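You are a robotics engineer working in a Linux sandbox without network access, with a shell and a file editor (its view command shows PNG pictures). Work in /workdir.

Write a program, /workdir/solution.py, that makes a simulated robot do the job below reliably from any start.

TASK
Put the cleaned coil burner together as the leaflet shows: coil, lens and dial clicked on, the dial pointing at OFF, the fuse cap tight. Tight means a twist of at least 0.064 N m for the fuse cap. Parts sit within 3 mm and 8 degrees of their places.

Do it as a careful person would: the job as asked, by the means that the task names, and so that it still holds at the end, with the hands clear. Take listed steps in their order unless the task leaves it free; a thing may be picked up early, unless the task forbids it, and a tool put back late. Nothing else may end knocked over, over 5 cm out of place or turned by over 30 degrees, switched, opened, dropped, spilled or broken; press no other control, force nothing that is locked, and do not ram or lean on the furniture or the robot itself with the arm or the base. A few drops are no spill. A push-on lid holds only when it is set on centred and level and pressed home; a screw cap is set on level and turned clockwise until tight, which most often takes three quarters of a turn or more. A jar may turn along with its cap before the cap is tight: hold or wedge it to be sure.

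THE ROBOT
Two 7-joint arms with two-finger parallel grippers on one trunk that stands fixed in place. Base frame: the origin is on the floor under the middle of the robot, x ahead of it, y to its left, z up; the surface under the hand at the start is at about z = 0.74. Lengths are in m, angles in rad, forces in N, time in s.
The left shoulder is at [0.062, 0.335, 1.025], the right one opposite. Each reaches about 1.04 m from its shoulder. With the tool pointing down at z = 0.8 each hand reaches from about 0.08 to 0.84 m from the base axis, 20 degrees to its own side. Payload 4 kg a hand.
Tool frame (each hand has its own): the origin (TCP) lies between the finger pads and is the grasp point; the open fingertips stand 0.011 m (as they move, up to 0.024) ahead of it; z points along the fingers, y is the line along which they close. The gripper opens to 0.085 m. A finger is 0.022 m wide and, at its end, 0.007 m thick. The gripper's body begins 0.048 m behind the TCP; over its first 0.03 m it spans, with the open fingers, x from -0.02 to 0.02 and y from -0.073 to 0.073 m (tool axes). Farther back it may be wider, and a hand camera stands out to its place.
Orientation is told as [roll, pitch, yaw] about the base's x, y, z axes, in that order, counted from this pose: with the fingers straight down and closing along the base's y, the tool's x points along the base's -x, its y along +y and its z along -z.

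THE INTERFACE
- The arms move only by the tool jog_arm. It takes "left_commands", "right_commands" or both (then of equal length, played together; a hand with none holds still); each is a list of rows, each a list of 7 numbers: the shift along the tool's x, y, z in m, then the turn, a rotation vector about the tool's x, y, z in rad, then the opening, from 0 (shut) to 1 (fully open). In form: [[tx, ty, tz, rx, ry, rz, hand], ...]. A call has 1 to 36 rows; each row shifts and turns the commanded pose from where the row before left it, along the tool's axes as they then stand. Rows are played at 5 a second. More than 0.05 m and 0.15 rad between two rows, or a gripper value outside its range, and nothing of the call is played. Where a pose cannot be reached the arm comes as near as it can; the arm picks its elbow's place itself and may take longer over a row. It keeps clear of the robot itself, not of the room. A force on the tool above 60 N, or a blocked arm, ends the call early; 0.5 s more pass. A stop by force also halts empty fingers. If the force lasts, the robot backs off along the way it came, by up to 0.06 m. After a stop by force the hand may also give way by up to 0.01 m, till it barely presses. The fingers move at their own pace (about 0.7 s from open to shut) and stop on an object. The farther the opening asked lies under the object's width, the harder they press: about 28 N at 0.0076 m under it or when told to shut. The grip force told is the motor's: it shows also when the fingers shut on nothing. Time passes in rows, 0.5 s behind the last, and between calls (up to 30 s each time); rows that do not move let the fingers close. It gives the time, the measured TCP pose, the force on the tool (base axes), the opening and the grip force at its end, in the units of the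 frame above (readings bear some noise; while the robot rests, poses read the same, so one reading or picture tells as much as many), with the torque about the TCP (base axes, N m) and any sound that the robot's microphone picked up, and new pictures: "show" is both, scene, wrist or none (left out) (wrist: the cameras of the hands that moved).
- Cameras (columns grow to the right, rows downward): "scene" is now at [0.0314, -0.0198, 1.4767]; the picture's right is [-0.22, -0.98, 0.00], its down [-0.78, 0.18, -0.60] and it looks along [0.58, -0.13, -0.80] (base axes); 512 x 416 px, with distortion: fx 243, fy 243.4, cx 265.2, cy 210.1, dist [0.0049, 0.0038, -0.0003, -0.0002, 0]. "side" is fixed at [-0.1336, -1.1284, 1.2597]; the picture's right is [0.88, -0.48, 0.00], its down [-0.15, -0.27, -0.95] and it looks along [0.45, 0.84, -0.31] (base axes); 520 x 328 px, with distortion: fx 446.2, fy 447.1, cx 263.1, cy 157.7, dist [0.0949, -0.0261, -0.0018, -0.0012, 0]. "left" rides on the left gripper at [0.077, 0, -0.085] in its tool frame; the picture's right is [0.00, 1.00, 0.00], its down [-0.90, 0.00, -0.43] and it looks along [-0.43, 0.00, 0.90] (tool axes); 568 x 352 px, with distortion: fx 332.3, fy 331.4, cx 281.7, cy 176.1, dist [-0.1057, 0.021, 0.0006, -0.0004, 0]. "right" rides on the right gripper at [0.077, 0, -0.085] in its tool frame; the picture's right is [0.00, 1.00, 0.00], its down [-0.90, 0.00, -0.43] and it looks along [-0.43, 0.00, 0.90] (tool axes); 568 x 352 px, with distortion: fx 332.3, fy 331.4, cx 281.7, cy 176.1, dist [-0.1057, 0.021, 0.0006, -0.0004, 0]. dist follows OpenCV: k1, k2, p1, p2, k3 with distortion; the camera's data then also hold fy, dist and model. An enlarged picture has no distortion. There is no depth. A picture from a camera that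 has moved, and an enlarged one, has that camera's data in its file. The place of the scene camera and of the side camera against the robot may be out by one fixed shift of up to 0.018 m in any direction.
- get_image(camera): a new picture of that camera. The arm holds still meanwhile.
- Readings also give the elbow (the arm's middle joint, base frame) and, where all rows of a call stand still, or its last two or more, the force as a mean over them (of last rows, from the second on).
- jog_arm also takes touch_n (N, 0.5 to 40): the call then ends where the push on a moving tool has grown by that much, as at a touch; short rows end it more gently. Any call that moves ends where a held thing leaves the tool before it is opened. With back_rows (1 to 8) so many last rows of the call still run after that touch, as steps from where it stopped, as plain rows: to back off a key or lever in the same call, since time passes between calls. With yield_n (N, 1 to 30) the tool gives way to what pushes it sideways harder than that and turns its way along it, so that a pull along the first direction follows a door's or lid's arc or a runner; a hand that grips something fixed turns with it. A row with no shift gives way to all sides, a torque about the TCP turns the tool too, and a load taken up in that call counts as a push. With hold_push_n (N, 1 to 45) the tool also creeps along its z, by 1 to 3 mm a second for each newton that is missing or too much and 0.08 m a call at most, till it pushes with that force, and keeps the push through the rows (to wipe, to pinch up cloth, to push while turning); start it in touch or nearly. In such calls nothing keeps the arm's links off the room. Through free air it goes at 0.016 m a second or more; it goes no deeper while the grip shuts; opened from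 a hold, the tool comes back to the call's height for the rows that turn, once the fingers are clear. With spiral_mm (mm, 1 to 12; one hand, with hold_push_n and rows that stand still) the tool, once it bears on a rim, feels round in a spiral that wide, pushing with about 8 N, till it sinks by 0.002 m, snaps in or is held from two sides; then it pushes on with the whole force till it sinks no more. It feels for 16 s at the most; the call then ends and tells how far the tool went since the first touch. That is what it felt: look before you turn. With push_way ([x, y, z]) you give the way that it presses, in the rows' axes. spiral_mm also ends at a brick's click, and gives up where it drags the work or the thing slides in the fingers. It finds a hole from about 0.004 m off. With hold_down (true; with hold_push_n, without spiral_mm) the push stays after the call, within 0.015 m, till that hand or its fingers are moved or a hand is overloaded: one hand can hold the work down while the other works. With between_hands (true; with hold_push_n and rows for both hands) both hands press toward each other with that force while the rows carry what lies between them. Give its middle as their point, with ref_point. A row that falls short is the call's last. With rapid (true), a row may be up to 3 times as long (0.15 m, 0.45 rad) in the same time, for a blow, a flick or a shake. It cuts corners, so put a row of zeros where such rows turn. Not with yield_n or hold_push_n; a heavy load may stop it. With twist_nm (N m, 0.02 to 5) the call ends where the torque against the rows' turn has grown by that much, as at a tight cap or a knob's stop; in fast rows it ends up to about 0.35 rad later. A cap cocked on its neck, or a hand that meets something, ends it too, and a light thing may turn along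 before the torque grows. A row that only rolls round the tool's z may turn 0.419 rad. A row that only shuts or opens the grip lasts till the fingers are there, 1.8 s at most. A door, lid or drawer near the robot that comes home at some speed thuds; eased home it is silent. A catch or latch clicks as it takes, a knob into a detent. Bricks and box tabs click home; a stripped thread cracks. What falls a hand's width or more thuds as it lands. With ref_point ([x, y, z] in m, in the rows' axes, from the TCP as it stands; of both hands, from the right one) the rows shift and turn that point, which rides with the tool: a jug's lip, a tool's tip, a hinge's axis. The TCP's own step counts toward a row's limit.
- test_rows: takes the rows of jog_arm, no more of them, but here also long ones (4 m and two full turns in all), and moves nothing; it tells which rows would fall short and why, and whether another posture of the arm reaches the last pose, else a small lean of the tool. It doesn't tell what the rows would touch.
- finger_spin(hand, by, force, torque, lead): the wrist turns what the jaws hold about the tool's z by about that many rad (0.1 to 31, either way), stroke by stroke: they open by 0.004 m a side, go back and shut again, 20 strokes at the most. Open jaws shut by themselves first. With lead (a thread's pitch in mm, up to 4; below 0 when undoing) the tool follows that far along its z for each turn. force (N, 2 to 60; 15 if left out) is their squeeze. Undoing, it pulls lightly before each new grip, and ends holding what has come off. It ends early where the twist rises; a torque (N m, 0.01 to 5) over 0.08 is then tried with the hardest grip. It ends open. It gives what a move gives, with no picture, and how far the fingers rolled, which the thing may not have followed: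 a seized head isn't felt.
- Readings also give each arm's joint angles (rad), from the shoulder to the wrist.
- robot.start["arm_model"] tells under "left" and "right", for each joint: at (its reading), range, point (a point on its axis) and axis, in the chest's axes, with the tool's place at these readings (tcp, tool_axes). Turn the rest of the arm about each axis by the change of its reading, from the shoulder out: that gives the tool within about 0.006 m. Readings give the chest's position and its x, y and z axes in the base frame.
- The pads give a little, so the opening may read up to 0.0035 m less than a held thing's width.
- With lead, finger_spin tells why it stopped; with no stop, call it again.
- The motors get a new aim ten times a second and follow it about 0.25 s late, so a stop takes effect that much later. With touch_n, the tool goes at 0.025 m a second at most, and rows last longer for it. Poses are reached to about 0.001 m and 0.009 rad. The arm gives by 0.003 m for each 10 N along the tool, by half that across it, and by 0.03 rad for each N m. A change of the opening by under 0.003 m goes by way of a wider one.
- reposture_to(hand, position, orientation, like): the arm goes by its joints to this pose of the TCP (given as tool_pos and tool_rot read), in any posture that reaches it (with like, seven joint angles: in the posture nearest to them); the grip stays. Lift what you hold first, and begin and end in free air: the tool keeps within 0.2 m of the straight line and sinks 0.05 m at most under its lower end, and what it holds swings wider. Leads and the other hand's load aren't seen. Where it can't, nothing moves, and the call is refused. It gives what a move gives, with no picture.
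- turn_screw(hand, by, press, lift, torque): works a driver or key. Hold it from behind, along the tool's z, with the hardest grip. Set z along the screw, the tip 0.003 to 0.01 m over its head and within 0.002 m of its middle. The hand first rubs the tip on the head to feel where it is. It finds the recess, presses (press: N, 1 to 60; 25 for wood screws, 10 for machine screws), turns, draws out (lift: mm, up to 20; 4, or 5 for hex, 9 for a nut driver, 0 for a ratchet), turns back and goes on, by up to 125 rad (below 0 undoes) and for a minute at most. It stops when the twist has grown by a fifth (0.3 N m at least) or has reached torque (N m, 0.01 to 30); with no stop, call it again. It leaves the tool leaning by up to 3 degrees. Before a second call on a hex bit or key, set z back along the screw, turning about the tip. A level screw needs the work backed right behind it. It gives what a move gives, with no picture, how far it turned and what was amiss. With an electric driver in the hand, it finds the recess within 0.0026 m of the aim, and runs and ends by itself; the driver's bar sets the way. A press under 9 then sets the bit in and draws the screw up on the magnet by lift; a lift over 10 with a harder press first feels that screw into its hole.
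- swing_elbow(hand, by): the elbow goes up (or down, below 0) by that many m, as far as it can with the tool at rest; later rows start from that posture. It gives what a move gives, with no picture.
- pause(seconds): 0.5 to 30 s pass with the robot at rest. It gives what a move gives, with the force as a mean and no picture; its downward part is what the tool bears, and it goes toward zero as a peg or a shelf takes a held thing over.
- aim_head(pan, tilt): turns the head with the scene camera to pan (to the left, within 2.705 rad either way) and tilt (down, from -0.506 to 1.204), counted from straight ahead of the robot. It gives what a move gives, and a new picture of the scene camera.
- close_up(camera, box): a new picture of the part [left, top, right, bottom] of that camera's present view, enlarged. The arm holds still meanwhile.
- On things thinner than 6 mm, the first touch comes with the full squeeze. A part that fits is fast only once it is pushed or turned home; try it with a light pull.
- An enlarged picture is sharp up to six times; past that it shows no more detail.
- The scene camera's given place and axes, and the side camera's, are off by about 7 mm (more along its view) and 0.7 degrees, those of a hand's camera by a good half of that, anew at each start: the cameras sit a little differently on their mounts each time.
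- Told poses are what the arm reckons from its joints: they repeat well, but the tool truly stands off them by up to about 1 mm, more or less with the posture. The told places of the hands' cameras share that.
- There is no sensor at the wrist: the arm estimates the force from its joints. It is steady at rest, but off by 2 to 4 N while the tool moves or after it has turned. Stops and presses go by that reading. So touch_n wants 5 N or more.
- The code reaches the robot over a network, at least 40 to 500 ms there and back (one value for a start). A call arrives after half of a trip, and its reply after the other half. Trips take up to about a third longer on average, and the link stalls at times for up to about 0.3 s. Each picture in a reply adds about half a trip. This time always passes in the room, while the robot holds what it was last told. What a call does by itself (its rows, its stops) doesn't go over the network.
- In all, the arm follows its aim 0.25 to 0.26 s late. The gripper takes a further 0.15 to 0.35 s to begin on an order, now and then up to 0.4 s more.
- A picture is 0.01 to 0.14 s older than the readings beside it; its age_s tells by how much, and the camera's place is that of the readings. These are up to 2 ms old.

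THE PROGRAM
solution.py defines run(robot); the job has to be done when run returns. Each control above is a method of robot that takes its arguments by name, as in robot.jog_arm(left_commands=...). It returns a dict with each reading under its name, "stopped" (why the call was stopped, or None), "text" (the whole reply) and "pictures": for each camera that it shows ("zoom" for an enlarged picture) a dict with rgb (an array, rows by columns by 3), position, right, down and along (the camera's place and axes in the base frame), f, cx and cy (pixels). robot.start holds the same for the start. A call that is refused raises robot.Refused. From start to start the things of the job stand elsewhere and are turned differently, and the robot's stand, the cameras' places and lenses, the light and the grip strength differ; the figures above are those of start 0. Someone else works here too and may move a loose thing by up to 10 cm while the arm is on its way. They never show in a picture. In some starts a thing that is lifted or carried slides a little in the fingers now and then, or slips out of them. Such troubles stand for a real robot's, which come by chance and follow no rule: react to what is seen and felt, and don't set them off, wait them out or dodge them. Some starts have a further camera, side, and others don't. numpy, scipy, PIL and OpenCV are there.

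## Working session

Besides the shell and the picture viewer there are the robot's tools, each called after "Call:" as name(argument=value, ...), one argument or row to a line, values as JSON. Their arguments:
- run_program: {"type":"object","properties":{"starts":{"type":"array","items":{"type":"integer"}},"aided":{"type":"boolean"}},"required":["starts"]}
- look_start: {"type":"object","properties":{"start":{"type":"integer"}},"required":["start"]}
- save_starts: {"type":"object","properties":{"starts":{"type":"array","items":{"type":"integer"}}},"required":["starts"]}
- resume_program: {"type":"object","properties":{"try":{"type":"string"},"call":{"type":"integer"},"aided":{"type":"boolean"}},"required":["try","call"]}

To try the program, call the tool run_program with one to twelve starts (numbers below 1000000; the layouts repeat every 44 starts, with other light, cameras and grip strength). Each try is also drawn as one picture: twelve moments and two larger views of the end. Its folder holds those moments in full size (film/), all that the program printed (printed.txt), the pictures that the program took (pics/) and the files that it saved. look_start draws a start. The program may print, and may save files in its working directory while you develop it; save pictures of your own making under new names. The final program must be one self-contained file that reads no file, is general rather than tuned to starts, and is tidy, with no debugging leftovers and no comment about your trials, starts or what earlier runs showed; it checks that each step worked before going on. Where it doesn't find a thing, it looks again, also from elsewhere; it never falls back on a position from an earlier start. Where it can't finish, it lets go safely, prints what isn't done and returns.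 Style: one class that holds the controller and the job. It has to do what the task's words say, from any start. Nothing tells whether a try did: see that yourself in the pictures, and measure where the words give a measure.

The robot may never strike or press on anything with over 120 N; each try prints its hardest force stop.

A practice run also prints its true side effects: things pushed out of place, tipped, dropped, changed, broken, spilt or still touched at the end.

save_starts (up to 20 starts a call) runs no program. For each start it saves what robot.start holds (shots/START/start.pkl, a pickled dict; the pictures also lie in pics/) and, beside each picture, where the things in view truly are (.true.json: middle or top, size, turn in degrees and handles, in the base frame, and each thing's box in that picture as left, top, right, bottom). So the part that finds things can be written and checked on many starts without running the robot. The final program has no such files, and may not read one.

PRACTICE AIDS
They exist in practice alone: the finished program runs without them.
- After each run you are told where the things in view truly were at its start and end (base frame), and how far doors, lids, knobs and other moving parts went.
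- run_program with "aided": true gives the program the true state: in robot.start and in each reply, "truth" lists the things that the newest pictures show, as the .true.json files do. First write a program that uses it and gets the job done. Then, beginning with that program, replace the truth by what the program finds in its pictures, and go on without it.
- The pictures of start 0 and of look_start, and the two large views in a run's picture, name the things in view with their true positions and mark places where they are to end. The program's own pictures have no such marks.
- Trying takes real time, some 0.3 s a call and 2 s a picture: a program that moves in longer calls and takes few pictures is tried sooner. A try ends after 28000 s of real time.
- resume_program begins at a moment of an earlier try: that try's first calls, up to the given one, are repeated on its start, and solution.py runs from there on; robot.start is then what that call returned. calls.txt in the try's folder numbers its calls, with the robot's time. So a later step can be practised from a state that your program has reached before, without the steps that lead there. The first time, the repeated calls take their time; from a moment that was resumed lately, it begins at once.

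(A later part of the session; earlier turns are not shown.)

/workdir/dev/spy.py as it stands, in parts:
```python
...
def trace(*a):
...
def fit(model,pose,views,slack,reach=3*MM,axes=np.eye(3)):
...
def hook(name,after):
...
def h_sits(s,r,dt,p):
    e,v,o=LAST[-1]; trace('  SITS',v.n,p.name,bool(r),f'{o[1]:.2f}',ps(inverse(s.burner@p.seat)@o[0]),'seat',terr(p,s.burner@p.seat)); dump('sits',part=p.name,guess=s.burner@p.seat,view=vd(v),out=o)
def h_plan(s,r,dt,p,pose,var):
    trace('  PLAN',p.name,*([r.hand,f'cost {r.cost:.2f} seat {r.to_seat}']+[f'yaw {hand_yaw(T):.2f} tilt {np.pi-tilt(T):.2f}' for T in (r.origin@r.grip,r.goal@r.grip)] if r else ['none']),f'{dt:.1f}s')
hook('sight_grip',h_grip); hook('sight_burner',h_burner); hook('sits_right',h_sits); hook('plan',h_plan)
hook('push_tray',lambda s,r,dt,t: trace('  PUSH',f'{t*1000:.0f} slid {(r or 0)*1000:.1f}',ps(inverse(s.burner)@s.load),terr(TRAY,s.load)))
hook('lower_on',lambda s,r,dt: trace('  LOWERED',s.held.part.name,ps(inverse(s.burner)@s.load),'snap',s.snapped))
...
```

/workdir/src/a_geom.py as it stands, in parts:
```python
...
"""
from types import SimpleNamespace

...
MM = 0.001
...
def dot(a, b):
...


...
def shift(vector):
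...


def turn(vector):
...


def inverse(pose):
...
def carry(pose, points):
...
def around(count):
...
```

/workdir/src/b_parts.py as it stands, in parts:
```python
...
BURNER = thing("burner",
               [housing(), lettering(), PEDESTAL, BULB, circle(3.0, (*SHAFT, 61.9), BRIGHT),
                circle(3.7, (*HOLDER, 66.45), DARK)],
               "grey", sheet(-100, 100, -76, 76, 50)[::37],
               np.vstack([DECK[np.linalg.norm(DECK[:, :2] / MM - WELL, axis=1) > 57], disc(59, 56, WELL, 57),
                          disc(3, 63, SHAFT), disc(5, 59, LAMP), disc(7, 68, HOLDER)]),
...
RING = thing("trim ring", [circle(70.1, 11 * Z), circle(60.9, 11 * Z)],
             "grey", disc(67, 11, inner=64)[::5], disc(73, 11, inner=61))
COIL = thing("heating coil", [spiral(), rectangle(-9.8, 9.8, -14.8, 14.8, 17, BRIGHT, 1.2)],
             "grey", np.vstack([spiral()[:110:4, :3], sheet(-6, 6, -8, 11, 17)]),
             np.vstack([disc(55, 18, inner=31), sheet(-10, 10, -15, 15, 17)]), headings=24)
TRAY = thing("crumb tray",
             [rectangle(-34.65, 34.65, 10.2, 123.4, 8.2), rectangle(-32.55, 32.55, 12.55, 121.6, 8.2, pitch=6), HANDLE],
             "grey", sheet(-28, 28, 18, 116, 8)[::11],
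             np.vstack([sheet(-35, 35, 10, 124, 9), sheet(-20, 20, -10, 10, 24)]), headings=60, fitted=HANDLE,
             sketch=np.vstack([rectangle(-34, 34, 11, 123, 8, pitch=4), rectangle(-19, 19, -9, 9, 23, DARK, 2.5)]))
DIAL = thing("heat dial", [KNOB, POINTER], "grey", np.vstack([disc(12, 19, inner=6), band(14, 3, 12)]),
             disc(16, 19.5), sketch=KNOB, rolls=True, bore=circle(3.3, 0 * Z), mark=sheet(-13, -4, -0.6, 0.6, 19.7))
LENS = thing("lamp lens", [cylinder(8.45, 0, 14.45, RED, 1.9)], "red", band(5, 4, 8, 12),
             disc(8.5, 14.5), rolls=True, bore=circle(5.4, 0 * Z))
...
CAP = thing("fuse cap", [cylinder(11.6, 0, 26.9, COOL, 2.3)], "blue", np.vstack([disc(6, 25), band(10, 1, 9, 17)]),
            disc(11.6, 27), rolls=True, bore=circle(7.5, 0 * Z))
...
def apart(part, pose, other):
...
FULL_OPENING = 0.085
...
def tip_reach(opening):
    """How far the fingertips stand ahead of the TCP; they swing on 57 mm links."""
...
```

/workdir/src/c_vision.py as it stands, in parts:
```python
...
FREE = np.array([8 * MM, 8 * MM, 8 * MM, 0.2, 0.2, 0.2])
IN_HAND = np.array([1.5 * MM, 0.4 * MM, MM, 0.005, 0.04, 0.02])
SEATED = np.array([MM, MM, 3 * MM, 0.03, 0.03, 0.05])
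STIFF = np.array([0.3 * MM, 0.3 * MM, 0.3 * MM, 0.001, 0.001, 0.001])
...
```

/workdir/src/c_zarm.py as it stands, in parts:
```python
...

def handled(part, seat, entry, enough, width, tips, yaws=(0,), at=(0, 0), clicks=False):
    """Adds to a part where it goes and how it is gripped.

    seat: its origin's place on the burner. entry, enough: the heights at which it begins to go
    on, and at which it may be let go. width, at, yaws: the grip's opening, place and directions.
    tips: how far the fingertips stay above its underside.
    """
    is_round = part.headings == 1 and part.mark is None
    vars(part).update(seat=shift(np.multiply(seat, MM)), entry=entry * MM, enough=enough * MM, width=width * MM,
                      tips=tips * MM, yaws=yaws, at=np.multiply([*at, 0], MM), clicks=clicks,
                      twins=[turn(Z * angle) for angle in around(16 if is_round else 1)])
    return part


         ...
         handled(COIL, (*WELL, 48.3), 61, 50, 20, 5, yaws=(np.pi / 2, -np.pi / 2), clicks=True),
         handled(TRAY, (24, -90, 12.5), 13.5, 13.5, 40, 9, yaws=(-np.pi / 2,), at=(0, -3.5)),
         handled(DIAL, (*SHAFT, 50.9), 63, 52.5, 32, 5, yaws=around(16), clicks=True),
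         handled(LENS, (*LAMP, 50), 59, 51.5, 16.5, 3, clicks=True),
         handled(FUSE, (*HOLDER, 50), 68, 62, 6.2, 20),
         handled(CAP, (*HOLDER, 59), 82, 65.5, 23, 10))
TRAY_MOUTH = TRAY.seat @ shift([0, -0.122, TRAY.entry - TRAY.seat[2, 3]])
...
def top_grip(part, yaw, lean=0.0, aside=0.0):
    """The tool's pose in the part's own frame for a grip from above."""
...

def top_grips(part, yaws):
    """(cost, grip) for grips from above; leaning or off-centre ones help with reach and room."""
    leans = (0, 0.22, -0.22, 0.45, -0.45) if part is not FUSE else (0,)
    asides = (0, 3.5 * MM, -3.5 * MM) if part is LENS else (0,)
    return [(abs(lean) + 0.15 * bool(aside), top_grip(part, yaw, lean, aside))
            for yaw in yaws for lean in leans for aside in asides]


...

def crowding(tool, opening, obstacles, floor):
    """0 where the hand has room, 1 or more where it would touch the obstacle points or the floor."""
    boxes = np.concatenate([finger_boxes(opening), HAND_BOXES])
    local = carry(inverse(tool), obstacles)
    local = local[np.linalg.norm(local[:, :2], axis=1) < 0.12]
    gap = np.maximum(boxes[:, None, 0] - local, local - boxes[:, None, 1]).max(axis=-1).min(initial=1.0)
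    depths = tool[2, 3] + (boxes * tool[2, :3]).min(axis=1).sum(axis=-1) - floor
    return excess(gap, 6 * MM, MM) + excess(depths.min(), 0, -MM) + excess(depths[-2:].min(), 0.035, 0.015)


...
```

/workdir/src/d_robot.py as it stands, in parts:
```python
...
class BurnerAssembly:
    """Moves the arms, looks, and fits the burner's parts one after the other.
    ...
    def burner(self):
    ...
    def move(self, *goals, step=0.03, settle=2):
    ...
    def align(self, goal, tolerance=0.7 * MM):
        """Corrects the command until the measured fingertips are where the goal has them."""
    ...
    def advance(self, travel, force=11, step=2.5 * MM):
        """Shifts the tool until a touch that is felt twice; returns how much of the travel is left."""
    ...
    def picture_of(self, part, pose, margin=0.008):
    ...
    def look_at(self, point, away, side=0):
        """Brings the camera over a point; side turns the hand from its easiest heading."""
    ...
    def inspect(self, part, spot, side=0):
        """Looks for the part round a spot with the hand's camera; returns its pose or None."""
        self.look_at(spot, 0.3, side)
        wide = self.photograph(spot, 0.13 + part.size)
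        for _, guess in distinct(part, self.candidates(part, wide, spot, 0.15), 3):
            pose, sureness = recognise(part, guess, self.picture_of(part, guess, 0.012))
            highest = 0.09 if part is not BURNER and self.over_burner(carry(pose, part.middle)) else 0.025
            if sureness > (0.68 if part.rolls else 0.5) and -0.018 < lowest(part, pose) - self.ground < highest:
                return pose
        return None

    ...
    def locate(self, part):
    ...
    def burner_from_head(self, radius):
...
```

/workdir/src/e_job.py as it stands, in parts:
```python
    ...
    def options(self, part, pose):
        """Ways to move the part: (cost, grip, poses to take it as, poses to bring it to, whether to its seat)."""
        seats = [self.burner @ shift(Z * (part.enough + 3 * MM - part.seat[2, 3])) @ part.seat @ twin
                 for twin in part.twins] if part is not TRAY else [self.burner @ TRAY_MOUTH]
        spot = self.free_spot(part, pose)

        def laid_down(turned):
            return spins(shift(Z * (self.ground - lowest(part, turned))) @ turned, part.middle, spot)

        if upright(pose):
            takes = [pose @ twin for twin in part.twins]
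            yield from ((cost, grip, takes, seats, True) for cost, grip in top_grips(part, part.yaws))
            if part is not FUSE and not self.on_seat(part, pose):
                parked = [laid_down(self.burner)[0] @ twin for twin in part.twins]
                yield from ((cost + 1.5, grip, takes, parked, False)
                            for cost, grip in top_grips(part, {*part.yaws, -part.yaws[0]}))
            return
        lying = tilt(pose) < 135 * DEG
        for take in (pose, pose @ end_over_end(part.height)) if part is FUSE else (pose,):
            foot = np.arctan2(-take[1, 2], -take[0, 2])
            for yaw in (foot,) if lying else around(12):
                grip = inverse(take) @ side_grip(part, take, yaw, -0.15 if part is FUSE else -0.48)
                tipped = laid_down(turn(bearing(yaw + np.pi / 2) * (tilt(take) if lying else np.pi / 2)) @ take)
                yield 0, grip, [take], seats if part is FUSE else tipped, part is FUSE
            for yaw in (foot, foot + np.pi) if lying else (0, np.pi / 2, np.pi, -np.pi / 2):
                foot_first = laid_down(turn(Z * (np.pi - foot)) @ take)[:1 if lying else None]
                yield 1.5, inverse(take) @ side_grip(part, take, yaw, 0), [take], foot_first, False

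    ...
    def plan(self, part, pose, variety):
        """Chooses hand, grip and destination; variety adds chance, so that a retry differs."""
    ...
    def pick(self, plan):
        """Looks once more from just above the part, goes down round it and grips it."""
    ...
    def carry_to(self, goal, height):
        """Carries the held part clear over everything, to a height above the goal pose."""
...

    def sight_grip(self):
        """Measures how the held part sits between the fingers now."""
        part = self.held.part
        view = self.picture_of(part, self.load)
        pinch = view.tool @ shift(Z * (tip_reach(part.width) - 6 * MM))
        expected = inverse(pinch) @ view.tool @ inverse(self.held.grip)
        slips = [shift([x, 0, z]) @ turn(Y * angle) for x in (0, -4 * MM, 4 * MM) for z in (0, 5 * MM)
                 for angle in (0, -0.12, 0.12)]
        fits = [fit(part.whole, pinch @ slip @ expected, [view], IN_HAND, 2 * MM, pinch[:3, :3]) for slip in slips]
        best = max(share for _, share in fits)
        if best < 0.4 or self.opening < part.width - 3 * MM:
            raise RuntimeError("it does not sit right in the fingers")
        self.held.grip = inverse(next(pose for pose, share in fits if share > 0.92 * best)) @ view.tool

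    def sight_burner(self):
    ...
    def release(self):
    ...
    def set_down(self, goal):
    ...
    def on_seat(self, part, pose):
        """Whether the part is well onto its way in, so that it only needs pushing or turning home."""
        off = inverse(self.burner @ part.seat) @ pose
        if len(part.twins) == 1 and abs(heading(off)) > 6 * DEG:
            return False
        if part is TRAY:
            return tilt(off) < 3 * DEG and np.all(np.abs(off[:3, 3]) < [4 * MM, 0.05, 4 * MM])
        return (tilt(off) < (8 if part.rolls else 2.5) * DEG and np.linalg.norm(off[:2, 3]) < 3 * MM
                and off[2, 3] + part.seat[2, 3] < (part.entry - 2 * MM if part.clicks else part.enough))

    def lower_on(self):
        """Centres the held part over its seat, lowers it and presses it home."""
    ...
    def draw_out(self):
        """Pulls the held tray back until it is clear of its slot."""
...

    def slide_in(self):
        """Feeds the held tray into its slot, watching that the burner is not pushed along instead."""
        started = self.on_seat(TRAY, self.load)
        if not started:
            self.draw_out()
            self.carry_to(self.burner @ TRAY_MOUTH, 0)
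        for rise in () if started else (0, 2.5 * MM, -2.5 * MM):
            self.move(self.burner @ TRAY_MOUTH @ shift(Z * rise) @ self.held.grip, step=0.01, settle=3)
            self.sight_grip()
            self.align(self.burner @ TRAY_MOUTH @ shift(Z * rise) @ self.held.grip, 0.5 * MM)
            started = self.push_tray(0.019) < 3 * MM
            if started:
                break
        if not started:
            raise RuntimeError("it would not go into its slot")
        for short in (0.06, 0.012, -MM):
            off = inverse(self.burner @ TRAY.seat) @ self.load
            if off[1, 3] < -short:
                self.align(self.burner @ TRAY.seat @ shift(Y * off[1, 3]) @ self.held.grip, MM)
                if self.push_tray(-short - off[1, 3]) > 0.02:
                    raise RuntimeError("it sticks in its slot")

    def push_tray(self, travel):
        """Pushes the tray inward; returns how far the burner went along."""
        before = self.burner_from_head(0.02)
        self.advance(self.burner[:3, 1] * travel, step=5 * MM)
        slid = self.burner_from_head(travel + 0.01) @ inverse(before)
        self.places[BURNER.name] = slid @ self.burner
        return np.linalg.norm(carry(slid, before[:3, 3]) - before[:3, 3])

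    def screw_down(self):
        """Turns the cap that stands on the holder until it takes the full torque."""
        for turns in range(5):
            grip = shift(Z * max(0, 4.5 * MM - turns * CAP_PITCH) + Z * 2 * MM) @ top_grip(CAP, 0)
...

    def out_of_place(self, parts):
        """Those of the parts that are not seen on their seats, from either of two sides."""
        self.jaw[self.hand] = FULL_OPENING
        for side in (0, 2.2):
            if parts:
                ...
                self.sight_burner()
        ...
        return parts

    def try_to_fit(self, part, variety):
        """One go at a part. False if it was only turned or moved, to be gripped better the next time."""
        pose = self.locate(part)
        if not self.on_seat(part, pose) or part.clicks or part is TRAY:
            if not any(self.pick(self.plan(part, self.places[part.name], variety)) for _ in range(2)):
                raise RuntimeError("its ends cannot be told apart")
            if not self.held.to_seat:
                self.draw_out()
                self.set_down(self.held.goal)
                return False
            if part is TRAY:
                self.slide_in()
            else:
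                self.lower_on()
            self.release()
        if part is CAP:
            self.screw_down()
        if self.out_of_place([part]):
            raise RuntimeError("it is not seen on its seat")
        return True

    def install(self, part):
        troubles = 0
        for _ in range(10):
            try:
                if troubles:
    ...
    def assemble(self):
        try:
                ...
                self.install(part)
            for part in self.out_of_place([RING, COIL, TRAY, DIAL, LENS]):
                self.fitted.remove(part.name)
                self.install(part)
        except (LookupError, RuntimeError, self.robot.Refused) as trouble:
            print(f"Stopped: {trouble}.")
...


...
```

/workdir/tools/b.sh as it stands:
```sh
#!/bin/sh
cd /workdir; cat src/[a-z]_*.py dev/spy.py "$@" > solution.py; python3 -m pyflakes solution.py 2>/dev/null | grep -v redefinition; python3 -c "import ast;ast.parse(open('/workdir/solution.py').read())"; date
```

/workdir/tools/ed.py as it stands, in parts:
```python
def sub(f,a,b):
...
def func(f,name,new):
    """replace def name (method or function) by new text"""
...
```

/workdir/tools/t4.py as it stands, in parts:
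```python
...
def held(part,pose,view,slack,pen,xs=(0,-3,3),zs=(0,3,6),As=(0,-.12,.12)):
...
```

```bash
cd /workdir; python3 - <<'E'
exec(open('/workdir/tools/ed.py').read())
sub('c','''IN_HAND = np.array([1.5 * MM, 0.4 * MM, MM, 0.005, 0.04, 0.02])
''','')
func('z','handled','''
def handled(part, seat, entry, enough, width, tips, at=(0, 0), **more):
    """Adds to a part where it goes and how it is gripped.

    seat: its origin's place on the burner. entry, enough: the heights at which it begins to go
    on, and at which it may be let go. way: the places, counted from the seat, that it passes.
    width, at, yaws, leans: the grip's opening, place and directions. tips: how far the fingertips
    stay above its underside. sway: how far a picture is believed that shows it askew in the grip.
    """
    is_round = part.headings == 1 and part.mark is None
    vars(part).update(seat=shift(np.multiply(seat, MM)), entry=entry * MM, enough=enough * MM, width=width * MM,
                      tips=tips * MM, at=np.multiply([*at, 0], MM), yaws=(0,), leans=LEANS, clicks=False, sway=0.04,
                      way=np.outer([0, 4, 8], Z) * MM, twins=[turn(Z * angle) for angle in around(16 if is_round else 1)])
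    vars(part).update(more)
    return part
''')
sub('z','def handled(','LEANS = (0, 0.22, -0.22, 0.45, -0.45)\n\n\ndef handled(')
sub('z','''handled(TRAY, (24, -90, 12.5), 13.5, 13.5, 40, 9, yaws=(-np.pi / 2,), at=(0, -3.5)),''','''handled(TRAY, (24, -90, 11.2), 13.2, 13.2, 40, 9, yaws=(-np.pi / 2,), at=(0, -3.5), leans=(0, 0.22),
                 way=np.outer(np.arange(0, 108, 4), -Y) * MM),''')
sub('z','16.5, 3, clicks=True)','16.5, 3, clicks=True, sway=0.01)')
sub('z','6.2, 20)','6.2, 20, leans=(0,), sway=0.03)')
sub('z','65.5, 23, 10))','65.5, 23, 10, sway=0.01))')
func('z','top_grips','''
def top_grips(part, yaws, leans):
    """(cost, grip) for grips from above; leaning or off-centre ones help with reach and room."""
    asides = (0, 3.5 * MM, -3.5 * MM) if part is LENS else (0,)
    return [(abs(lean) + 0.15 * bool(aside), top_grip(part, yaw, lean, aside))
            for yaw in yaws for lean in leans for aside in asides]
''')
sub('z','''def crowding(''','''def pose_in_grip(part, expected, view):
    """Where a held part is seen, allowing that it slid or pivoted; and how well that matches."""
    pinch = view.tool @ shift(Z * (tip_reach(part.width) - 6 * MM))
    slack = np.array([0.5 * MM, 0.3 * MM, 0.7 * MM, 0.004, part.sway, 0.02])
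    fits = []
    for x, z, pivot in product((0, -1, 1), (0, 1, 2), (0, -1, 1)):
        slip = shift([3 * MM * x, 0, 3 * MM * z]) @ turn(Y * 2.5 * part.sway * pivot)
        pose, share = fit(part.whole, pinch @ slip @ inverse(pinch) @ expected, [view], slack, 2 * MM, pinch[:3, :3])
        fits.append((share - 0.05 * abs(x) - 0.02 * z - 0.03 * abs(pivot), pose, share))
    return max(fits, key=lambda found: found[0])[1:]


def crowding(''')
sub('a','from types import','from itertools import product\nfrom types import')
sub('e','top_grips(part, part.yaws))','top_grips(part, part.yaws, part.leans))')
sub('e','top_grips(part, {*part.yaws, -part.yaws[0]}))','top_grips(part, {*part.yaws, -part.yaws[0]}, LEANS))')
func('e','sight_grip','''
    def sight_grip(self):
        """Measures how the held part sits between the fingers now."""
        part = self.held.part
        view = self.picture_of(part, self.load)
        pose, share = pose_in_grip(part, view.tool @ inverse(self.held.grip), view)
        if share < 0.3 or self.opening < part.width - 3 * MM:
            raise RuntimeError("it does not sit right in the fingers")
        self.held.grip = inverse(pose) @ view.tool
''')
func('e','slide_in','''
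    def slide_in(self):
        """Feeds the held tray into its slot, watching that the burner is not pushed along instead."""
        if not self.on_seat(TRAY, self.load):
            self.draw_out()
            self.carry_to(self.burner @ TRAY_MOUTH, 0)
            if not any(self.enter_slot(rise * MM) for rise in (0, 2.5, -2.5)):
                raise RuntimeError("it would not go into its slot")
        for short in (0.065, 0.03, -1.5 * MM):
            travel = -short - (inverse(self.burner @ TRAY.seat) @ self.load)[1, 3]
            if travel > 0 and not self.push_tray(travel):
                raise RuntimeError("it sticks in its slot")

    def enter_slot(self, rise):
        mouth = self.burner @ TRAY_MOUTH @ shift(Z * rise)
        self.move(mouth @ self.held.grip, step=0.01, settle=3)
        self.sight_grip()
        self.align(mouth @ self.held.grip, 0.5 * MM)
        return self.push_tray(0.024)
''')
func('e','push_tray','''
    def push_tray(self, travel):
        """Pushes the tray inward; False if the head's camera sees the burner go along."""
        before = self.burner_from_head(0.02)
        self.advance(self.burner[:3, 1] * travel, step=5 * MM)
        slid = self.burner_from_head(travel + 0.01)[:3, 3] - before[:3, 3]
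        if dot(slid, self.burner[:3, 1]) < 8 * MM:
            return True
        self.places[BURNER.name] = shift(slid) @ self.burner
        return False
''')
sub('e','[4 * MM, 0.05, 4 * MM]','[4 * MM, 0.108, 4 * MM]')
func('e','sits_right','''
    def seen_on_seat(self, part):
        """The part's pose if a picture shows it on its seat or on its way there, else None."""
        guesses = [self.burner @ part.seat @ shift(step) for step in part.way]
        view = self.picture_of(part, guesses[len(guesses) * 2 // 3], 0.025 if part is TRAY else 0.012)
        fits = [fit(part.fitted, guess, [view], SEATED, 2.5 * MM) for guess in guesses]
        best = max(share for _, share in fits)
        pose = next(pose for pose, share in fits if share >= 0.9 * best)
        return pose if best > (0.45 if part is COIL else 0.6) and self.on_seat(part, pose) else None

    def is_home(self, part, pose):
        return pose is not None and self.on_seat(part, pose) and apart(part, pose, self.burner @ part.seat) < 2.5 * MM
''')
func('e','out_of_place','''
    def check_seats(self, parts):
        """Looks at the parts' seats, if need be from two sides; returns the pose of each part or None."""
        self.jaw[self.hand] = FULL_OPENING
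        poses = [None] * len(parts)
        for side in (0, 2.2):
            if not all(map(self.is_home, parts, poses)):
                self.look_at(carry(self.burner, [-0.01, -0.02, 0.05]), 0.25, side)
                self.sight_burner()
                for i, part in enumerate(parts):
                    pose = poses[i] if self.is_home(part, poses[i]) else self.seen_on_seat(part)
                    poses[i] = poses[i] if pose is None else pose
        return poses
''')
func('e','try_to_fit','''
    def try_to_fit(self, part, variety):
        """One go at a part. False if it was only turned or moved, to be gripped better the next time."""
        left_on_seat = part.name in self.places and self.on_seat(part, self.places[part.name])
        pose = self.check_seats([part])[0] if left_on_seat and self.hand else None
        self.places[part.name] = pose = self.locate(part) if pose is None else pose
        if part.clicks or not (self.on_seat if part is CAP else self.is_home)(part, pose):
            if not any(self.pick(self.plan(part, self.places[part.name], variety)) for _ in range(2)):
                raise RuntimeError("its ends cannot be told apart")
            if not self.held.to_seat:
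                self.draw_out()
                self.set_down(self.held.goal)
                return False
            if part is TRAY:
                self.slide_in()
            else:
                self.lower_on()
            self.release()
            self.places[part.name] = self.burner @ part.seat
        if part is CAP:
            self.screw_down()
        if not self.is_home(part, self.check_seats([part])[0]):
            raise RuntimeError("it is not seen on its seat")
        return True
''')
sub('e','''            for part in self.out_of_place([RING, COIL, TRAY, DIAL, LENS]):
                self.fitted.remove(part.name)
                self.install(part)
''','''            in_view = [RING, COIL, TRAY, DIAL, LENS]
            for part, pose in zip(in_view, self.check_seats(in_view)):
                if not self.is_home(part, pose):
                    self.fitted.remove(part.name)
                    self.install(part)
''')
sub('d','(0.68 if part.rolls else 0.5)','(0.68 if part.rolls else 0.58)')
sub('dev/spy.py','''    e,v,o=LAST[-1]; trace('  SITS',v.n,p.name,bool(r),f'{o[1]:.2f}',''','''    e,v,o=next((x for x in LAST if x[2][0] is r),max(LAST,key=lambda x:x[2][1])); trace('  SITS',v.n,p.name,bool(s.is_home(p,r)),f'{o[1]:.2f}',''')
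sub('dev/spy.py',"hook('sits_right'","hook('seen_on_seat'")
sub('dev/spy.py',"slid {(r or 0)*1000:.1f}'","ok {r} slid {(LAST[-1][2][0][:3,3]-LAST[0][2][0][:3,3])*1000} {LAST[-1][2][1]:.2f}'")
E
cat > dev/only.py <<'E'

# dev: fit only some parts, chosen by start number
N=int(os.getcwd().rsplit('start',1)[1].split('_')[0].split('/')[0])
_inst=BurnerAssembly.install
def w(self,part):
    if part.name.split()[-1] in ONLY.get(N,ONLY.get(None,'bowl ring coil tray dial lens fuse cap')).split(): _inst(self,part)
BurnerAssembly.install=w
_cs=BurnerAssembly.check_seats
BurnerAssembly.check_seats=lambda s,parts: _cs(s,parts) if len(parts)==1 else []
E
echo "ONLY={14:'cap',16:'cap',10:'dial fuse',18:'dial fuse',19:'dial lens',2:'coil tray'}" > dev/cfg.py; tools/b.sh dev/cfg.py dev/only.py
```

```text
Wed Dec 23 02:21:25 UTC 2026
```

Call:
run_program(
  starts=[14,16,10,18,19,2],
  aided=true,
)

```text
start 14: the program ran to its end; ended at 822 s after 311 calls; force stops 0; side effects: none; picture: runs/012_start14/film.png
truly, at the start (base frame, m): drip bowl middle [0.341, 0.236, 0.759], turned -44.0 degrees; trim ring middle [0.521, 0.254, 0.755], turned -90.0 degrees; fuse middle [0.331, -0.081, 0.766], turned -90.0 degrees; crumb tray middle [0.406, -0.178, 0.762], turned -90.0 degrees; heating coil middle [0.531, -0.171, 0.76], turned 27.0 degrees; heat dial middle [0.333, 0.054, 0.76], turned -35.0 degrees; lamp lens middle [0.299, 0.126, 0.757], turned -55.0 degrees; fuse cap middle [0.255, 0.04, 0.751], turned 86.0 degrees; yellow shaker middle [0.661, 0.339, 0.766], turned -90.0 degrees; white cruet middle [0.666, 0.269, 0.778], turned -50.0 degrees; coil burner middle [0.502, 0.054, 0.784], turned -90.0 degrees; green teacup middle [0.674, 0.189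, 0.773], turned -90.0 degrees; blue napkin middle [0.594, 0.504, 0.761], its own corners [[0.541, 0.618, 0.741], [0.585, 0.514, 0.741], [0.635, 0.408, 0.741], [0.639, 0.56, 0.742]], 21% lying open; bamboo board middle [0.451, 0.054, 0.752], turned -90.0 degrees; dinner tray middle [0.394, 0.534, 0.749], turned -90.0 degrees; sesame tin middle [0.556, -0.31, 0.759], turned -82.0 degrees
truly, at the end (base frame, m): drip bowl middle [0.341, 0.236, 0.759], turned -44.0 degrees; trim ring middle [0.521, 0.254, 0.755], turned -90.0 degrees; fuse middle [0.331, -0.081, 0.766], turned -90.0 degrees; crumb tray middle [0.406, -0.178, 0.762], turned -90.0 degrees; heating coil middle [0.531, -0.171, 0.76], turned 27.0 degrees; heat dial middle [0.333, 0.054, 0.76], turned -35.0 degrees; lamp lens middle [0.299, 0.126, 0.757], turned -55.0 degrees; fuse cap middle [0.516, 0.277, 0.763], turned 100.0 degrees; mirin flask middle [0.391, -0.355, 0.756], turned -94.0 degrees; tamari flask middle [0.316, -0.355, 0.756], turned -87.0 degrees; starch packet middle [0.471, -0.353, 0.758], turned -85.0 degrees; dinner tray middle [0.394, 0.534, 0.749], turned -90.0 degrees; brown carton left bottom flap middle [0.336, -0.525, 0.748], turned to 0.0 degrees (shut 90.0, open 0.0); brown carton left wall middle [0.416, -0.525, 0.748], turned to 2.0 degrees (shut 90.0, open 0.0); ginger tin middle [0.561, -0.39, 0.76], turned -102.0 degrees; brown carton front bottom flap middle [0.332, -0.555, 0.742], turned to 0.0 degrees (shut 90.0, open 0.0)
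truly, parts that move: brown carton left bottom flap turns from 90 (shut) to 0 (open) degrees: 0 at the start, 0 to 0 on the way, 0 at the end; brown carton left wall turns from 90 (shut) to 0 (open) degrees: 2 at the start, 2 to 2 on the way, 2 at the end; brown carton front bottom flap turns from 90 (shut) to 0 (open) degrees: 0 at the start, 0 to 0 on the way, 0 at the end
The fuse cap: a pose was out of the arm's reach.
The fuse cap: it would not go down onto its seat.
The fuse cap: it would not go down onto its seat.
The fuse cap: stopped in row 29 (left hand): the arm was blocked; the commanded pose is now the measured one.
The fuse cap: stopped in row 31 (left hand): the arm was blocked (upper arm on something outside); the commanded pose is now the measured one.
The fuse cap: a pose was out of the arm's reach.
The fuse cap: stopped in row 26 (left hand): the arm was blocked (upper arm on something outside); the commanded pose is now the measured one.
The fuse cap: it would not go down onto its seat.
Stopped: no way was found to fit the fuse cap.
Not fitted: drip bowl, trim ring, heating coil, crumb tray, heat dial, lamp lens, fuse, fuse cap.

start 16: the program ran to its end; ended at 441 s after 267 calls; force stops 0; side effects: none; picture: runs/012_start16/film.png
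truly, at the start (base frame, m): drip bowl middle [0.257, 0.156, 0.759], turned 97.0 degrees; trim ring middle [0.459, 0.192, 0.755], turned 83.0 degrees; fuse middle [0.281, -0.181, 0.766], turned -90.0 degrees; crumb tray middle [0.344, -0.276, 0.762], turned 87.0 degrees; heating coil middle [0.488, -0.265, 0.76], turned 68.0 degrees; heat dial middle [0.213, -0.005, 0.75], turned -44.0 degrees; lamp lens middle [0.385, 0.064, 0.757], turned 117.0 degrees; fuse cap middle [0.198, -0.063, 0.751], turned 94.0 degrees; sesame tin middle [0.506, -0.41, 0.759], turned -82.0 degrees; starch packet middle [0.421, -0.453, 0.758], turned -85.0 degrees; coil burner middle [0.452, -0.046, 0.784], turned -90.0 degrees; mirin flask middle [0.341, -0.455, 0.756], turned -94.0 degrees; white cruet middle [0.616, 0.169, 0.778], turned -50.0 degrees; ginger tin middle [0.511, -0.49, 0.76], turned -102.0 degrees; green teacup middle [0.624, 0.089, 0.773], turned -90.0 degrees; yellow shaker middle [0.611, 0.239, 0.766], turned -90.0 degrees
truly, at the end (base frame, m): drip bowl middle [0.257, 0.156, 0.759], turned 97.0 degrees; trim ring middle [0.459, 0.192, 0.755], turned 83.0 degrees; fuse middle [0.281, -0.181, 0.766], turned -90.0 degrees; crumb tray middle [0.344, -0.276, 0.762], turned 87.0 degrees; heating coil middle [0.488, -0.265, 0.76], turned 68.0 degrees; heat dial middle [0.213, -0.005, 0.75], turned -44.0 degrees; lamp lens middle [0.385, 0.064, 0.757], turned 117.0 degrees; fuse cap middle [0.351, 0.119, 0.761], turned 90.0 degrees; mirin flask middle [0.341, -0.455, 0.756], turned -94.0 degrees; starch packet middle [0.421, -0.453, 0.758], turned -85.0 degrees; dinner tray middle [0.344, 0.434, 0.749], turned -90.0 degrees; tamari flask middle [0.266, -0.455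, 0.756], turned -87.0 degrees; sesame tin middle [0.506, -0.41, 0.759], turned -82.0 degrees; blue napkin middle [0.544, 0.404, 0.761], its own corners [[0.491, 0.518, 0.741], [0.535, 0.414, 0.741], [0.585, 0.308, 0.741], [0.589, 0.46, 0.742]], 21% lying open; ginger tin middle [0.511, -0.49, 0.76], turned -102.0 degrees; brown carton left wall middle [0.366, -0.625, 0.748], turned to 2.0 degrees (shut 90.0, open 0.0)
truly, parts that move: brown carton left wall turns from 90 (shut) to 0 (open) degrees: 2 at the start, 2 to 2 on the way, 2 at the end
Stopped: no way was found to fit the fuse cap.
Not fitted: drip bowl, trim ring, heating coil, crumb tray, heat dial, lamp lens, fuse, fuse cap.

start 10: the program ran to its end; ended at 215 s after 139 calls; force stops 0; side effects: none; picture: runs/012_start10/film.png
truly, at the start (base frame, m): drip bowl middle [0.323, 0.183, 0.759], turned -36.0 degrees; trim ring middle [0.521, 0.204, 0.755], turned -90.0 degrees; fuse middle [0.331, -0.131, 0.766], turned -90.0 degrees; crumb tray middle [0.395, -0.18, 0.762], turned -85.0 degrees; heating coil middle [0.529, -0.158, 0.76], turned -78.0 degrees; heat dial middle [0.278, -0.004, 0.757], turned -21.0 degrees; lamp lens middle [0.256, 0.081, 0.747], turned -117.0 degrees; fuse cap middle [0.364, -0.067, 0.763], turned 134.0 degrees; sesame tin middle [0.556, -0.36, 0.759], turned -82.0 degrees; coil burner middle [0.502, 0.004, 0.784], turned -90.0 degrees; starch packet middle [0.471, -0.403, 0.758], turned -85.0 degrees; bamboo board middle [0.451, 0.004, 0.752], turned -90.0 degrees; mirin flask middle [0.391, -0.405, 0.756], turned -94.0 degrees; ginger tin middle [0.561, -0.44, 0.76], turned -102.0 degrees; tamari flask middle [0.316, -0.405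, 0.756], turned -87.0 degrees; burner leaflet middle [0.821, -0.058, 0.873], turned -89.0 degrees
truly, at the end (base frame, m): drip bowl middle [0.323, 0.183, 0.759], turned -36.0 degrees; trim ring middle [0.521, 0.204, 0.755], turned -90.0 degrees; fuse middle [0.425, -0.05, 0.816], turned -90.0 degrees; crumb tray middle [0.395, -0.18, 0.762], turned -85.0 degrees; heating coil middle [0.529, -0.158, 0.76], turned -78.0 degrees; heat dial middle [0.425, 0.004, 0.811], turned -89.0 degrees; lamp lens middle [0.256, 0.081, 0.747], turned -117.0 degrees; fuse cap middle [0.364, -0.067, 0.763], turned 134.0 degrees; mirin flask middle [0.391, -0.405, 0.756], turned -94.0 degrees; tamari flask middle [0.316, -0.405, 0.756], turned -87.0 degrees; starch packet middle [0.471, -0.403, 0.758], turned -85.0 degrees; dinner tray middle [0.394, 0.484, 0.749], turned -90.0 degrees; sesame tin middle [0.556, -0.36, 0.759], turned -82.0 degrees; ginger tin middle [0.561, -0.44, 0.76], turned -102.0 degrees; brown carton left bottom flap middle [0.336, -0.575, 0.748], turned to 0.0 degrees (shut 90.0, open 0.0); brown carton left wall middle [0.416, -0.575, 0.748], turned to 2.0 degrees (shut 90.0, open 0.0)
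truly, parts that move: brown carton left bottom flap turns from 90 (shut) to 0 (open) degrees: 0 at the start, 0 to 0 on the way, 0 at the end; brown carton left wall turns from 90 (shut) to 0 (open) degrees: 2 at the start, 2 to 2 on the way, 2 at the end
Not fitted: drip bowl, trim ring, heating coil, crumb tray, lamp lens, fuse cap.

start 18: the program ran to its end; ended at 216 s after 137 calls; force stops 0; side effects: none; picture: runs/012_start18/film.png
truly, at the start (base frame, m): drip bowl middle [0.352, 0.284, 0.759], turned 25.0 degrees; trim ring middle [0.542, 0.228, 0.755], turned -176.0 degrees; fuse middle [0.331, -0.081, 0.766], turned -90.0 degrees; crumb tray middle [0.387, -0.206, 0.762], turned 78.0 degrees; heating coil middle [0.543, -0.161, 0.76], turned -104.0 degrees; heat dial middle [0.276, 0.091, 0.756], turned 8.0 degrees; lamp lens middle [0.289, 0.142, 0.757], turned -173.0 degrees; fuse cap middle [0.321, -0.043, 0.763], turned 27.0 degrees; white cruet middle [0.666, 0.269, 0.778], turned -50.0 degrees; yellow shaker middle [0.661, 0.339, 0.766], turned -90.0 degrees; dinner tray middle [0.394, 0.534, 0.749], turned -90.0 degrees; coil burner middle [0.502, 0.054, 0.784], turned -90.0 degrees; green teacup middle [0.674, 0.189, 0.773], turned -90.0 degrees; blue napkin middle [0.594, 0.504, 0.761], its own corners [[0.541, 0.618, 0.741], [0.585, 0.514, 0.741], [0.635, 0.408, 0.741], [0.639, 0.56, 0.742]], 21% lying open; sesame tin middle [0.556, -0.31, 0.759], turned -82.0 degrees; bamboo board middle [0.451, 0.054, 0.752], turned -90.0 degrees
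truly, at the end (base frame, m): drip bowl middle [0.352, 0.284, 0.759], turned 25.0 degrees; trim ring middle [0.542, 0.228, 0.755], turned -176.0 degrees; fuse middle [0.425, 0.0, 0.816], turned -89.0 degrees; crumb tray middle [0.387, -0.206, 0.762], turned 78.0 degrees; heating coil middle [0.543, -0.161, 0.76], turned -104.0 degrees; heat dial middle [0.425, 0.054, 0.811], turned -90.0 degrees; lamp lens middle [0.289, 0.142, 0.757], turned -173.0 degrees; fuse cap middle [0.321, -0.043, 0.763], turned 27.0 degrees; mirin flask middle [0.391, -0.355, 0.756], turned -94.0 degrees; tamari flask middle [0.316, -0.355, 0.756], turned -87.0 degrees; starch packet middle [0.471, -0.353, 0.758], turned -85.0 degrees; dinner tray middle [0.394, 0.534, 0.749], turned -90.0 degrees; brown carton left bottom flap middle [0.336, -0.525, 0.748], turned to 0.0 degrees (shut 90.0, open 0.0); brown carton left wall middle [0.416, -0.525, 0.748], turned to 2.0 degrees (shut 90.0, open 0.0); ginger tin middle [0.561, -0.39, 0.76], turned -102.0 degrees; brown carton front bottom flap middle [0.332, -0.555, 0.742], turned to 0.0 degrees (shut 90.0, open 0.0)
truly, parts that move: brown carton left bottom flap turns from 90 (shut) to 0 (open) degrees: 0 at the start, 0 to 0 on the way, 0 at the end; brown carton left wall turns from 90 (shut) to 0 (open) degrees: 2 at the start, 2 to 2 on the way, 2 at the end; brown carton front bottom flap turns from 90 (shut) to 0 (open) degrees: 0 at the start, 0 to 0 on the way, 0 at the end; brown carton left top flap turns from 90 (shut) to 0 (open) degrees: 0 at the start, 0 to 0 on the way, 0 at the end; brown carton front top flap turns from 90 (shut) to 0 (open) degrees: 0 at the start, 0 to 0 on the way, 0 at the end
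Not fitted: drip bowl, trim ring, heating coil, crumb tray, lamp lens, fuse cap.

start 19: the program ran to its end; ended at 176 s after 80 calls; force stops 0; side effects: none; picture: runs/012_start19/film.png
truly, at the start (base frame, m): drip bowl middle [0.426, 0.276, 0.759], turned -163.0 degrees; trim ring middle [0.621, 0.304, 0.755], turned -90.0 degrees; fuse middle [0.431, -0.031, 0.766], turned -90.0 degrees; crumb tray middle [0.452, -0.126, 0.762], turned 44.0 degrees; heating coil middle [0.645, -0.098, 0.76], turned -60.0 degrees; heat dial middle [0.373, 0.136, 0.755], turned -108.0 degrees; lamp lens middle [0.431, 0.174, 0.757], turned -90.0 degrees; fuse cap middle [0.459, 0.048, 0.763], turned -114.0 degrees; coil burner middle [0.602, 0.104, 0.784], turned -90.0 degrees; bamboo board middle [0.551, 0.104, 0.752], turned -90.0 degrees; white cruet middle [0.766, 0.319, 0.778], turned -50.0 degrees; dinner tray middle [0.494, 0.584, 0.749], turned -90.0 degrees; yellow shaker middle [0.761, 0.389, 0.766], turned -90.0 degrees; green teacup middle [0.774, 0.239, 0.773], turned -90.0 degrees; mirin flask middle [0.491, -0.305, 0.756], turned -94.0 degrees; tamari flask middle [0.416, -0.305, 0.756], turned -87.0 degrees
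truly, at the end (base frame, m): drip bowl middle [0.426, 0.276, 0.759], turned -163.0 degrees; trim ring middle [0.621, 0.304, 0.755], turned -90.0 degrees; fuse middle [0.431, -0.031, 0.766], turned -90.0 degrees; crumb tray middle [0.452, -0.126, 0.762], turned 44.0 degrees; heating coil middle [0.645, -0.098, 0.76], turned -60.0 degrees; heat dial middle [0.525, 0.104, 0.811], turned -89.0 degrees; lamp lens middle [0.525, 0.158, 0.808], turned -89.0 degrees; fuse cap middle [0.459, 0.048, 0.763], turned -114.0 degrees; tamari flask middle [0.416, -0.305, 0.756], turned -87.0 degrees; brown carton left bottom flap middle [0.436, -0.475, 0.748], turned to 0.0 degrees (shut 90.0, open 0.0); mirin flask middle [0.491, -0.305, 0.756], turned -94.0 degrees; brown carton front bottom flap middle [0.432, -0.505, 0.742], turned to 0.0 degrees (shut 90.0, open 0.0); brown carton left wall middle [0.516, -0.475, 0.748], turned to 2.0 degrees (shut 90.0, open 0.0); starch packet middle [0.571, -0.303, 0.758], turned -85.0 degrees; brown carton middle [0.516, -0.505, 0.742], turned -90.0 degrees; dinner tray middle [0.494, 0.584, 0.749], turned -90.0 degrees
truly, parts that move: brown carton left bottom flap turns from 90 (shut) to 0 (open) degrees: 0 at the start, 0 to 0 on the way, 0 at the end; brown carton front bottom flap turns from 90 (shut) to 0 (open) degrees: 0 at the start, 0 to 0 on the way, 0 at the end; brown carton left wall turns from 90 (shut) to 0 (open) degrees: 2 at the start, 2 to 2 on the way, 2 at the end
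Not fitted: drip bowl, trim ring, heating coil, crumb tray, fuse, fuse cap.

start 2: the program ran to its end; ended at 673 s after 307 calls; force stops 0; side effects: none; picture: runs/012_start2/film.png
truly, at the start (base frame, m): drip bowl middle [0.28, 0.126, 0.759], turned -22.0 degrees; trim ring middle [0.471, 0.154, 0.755], turned -90.0 degrees; fuse middle [0.281, -0.181, 0.766], turned -90.0 degrees; crumb tray middle [0.295, -0.287, 0.762], turned -146.0 degrees; heating coil middle [0.476, -0.214, 0.76], turned -16.0 degrees; heat dial middle [0.269, -0.031, 0.76], turned 65.0 degrees; lamp lens middle [0.239, 0.015, 0.757], turned 144.0 degrees; fuse cap middle [0.263, -0.142, 0.763], turned -48.0 degrees; sesame tin middle [0.506, -0.41, 0.759], turned -82.0 degrees; starch packet middle [0.421, -0.453, 0.758], turned -85.0 degrees; mirin flask middle [0.341, -0.455, 0.756], turned -94.0 degrees; ginger tin middle [0.511, -0.49, 0.76], turned -102.0 degrees; coil burner middle [0.452, -0.046, 0.784], turned -90.0 degrees; tamari flask middle [0.266, -0.455, 0.756], turned -87.0 degrees; white cruet middle [0.616, 0.169, 0.778], turned -50.0 degrees; green teacup middle [0.624, 0.089, 0.773], turned -90.0 degrees
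truly, at the end (base frame, m): drip bowl middle [0.28, 0.126, 0.759], turned -22.0 degrees; trim ring middle [0.471, 0.154, 0.755], turned -90.0 degrees; fuse middle [0.281, -0.181, 0.766], turned -90.0 degrees; crumb tray middle [0.295, -0.287, 0.762], turned -146.0 degrees; heating coil middle [0.483, -0.054, 0.816], turned -86.0 degrees; heat dial middle [0.269, -0.031, 0.76], turned 65.0 degrees; lamp lens middle [0.239, 0.015, 0.757], turned 144.0 degrees; fuse cap middle [0.263, -0.142, 0.763], turned -48.0 degrees; mirin flask middle [0.341, -0.455, 0.756], turned -94.0 degrees; starch packet middle [0.421, -0.453, 0.758], turned -85.0 degrees; dinner tray middle [0.344, 0.434, 0.749], turned -90.0 degrees; tamari flask middle [0.266, -0.455, 0.756], turned -87.0 degrees; sesame tin middle [0.506, -0.41, 0.759], turned -82.0 degrees; blue napkin middle [0.544, 0.404, 0.761], its own corners [[0.491, 0.518, 0.741], [0.535, 0.414, 0.741], [0.585, 0.308, 0.741], [0.589, 0.46, 0.742]], 21% lying open; ginger tin middle [0.511, -0.49, 0.76], turned -102.0 degrees; brown carton left wall middle [0.366, -0.625, 0.748], turned to 2.0 degrees (shut 90.0, open 0.0)
truly, parts that move: brown carton left wall turns from 90 (shut) to 0 (open) degrees: 2 at the start, 2 to 2 on the way, 2 at the end; brown carton left bottom flap turns from 90 (shut) to 0 (open) degrees: 0 at the start, 0 to 0 on the way, 0 at the end; brown carton left top flap turns from 90 (shut) to 0 (open) degrees: 0 at the start, 0 to 0 on the way, 0 at the end
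The heating coil: it does not sit right in the fingers.
The heating coil: it does not sit right in the fingers.
The heating coil: it does not sit right in the fingers.
The heating coil: it does not sit right in the fingers.
The heating coil: it does not sit right in the fingers.
The heating coil: it does not sit right in the fingers.
The heating coil: it does not sit right in the fingers.
The heating coil: it does not sit right in the fingers.
The heating coil: it is not seen on its seat.
Stopped: the heating coil is nowhere to be seen.
Not fitted: drip bowl, trim ring, heating coil, crumb tray, heat dial, lamp lens, fuse, fuse cap.
```

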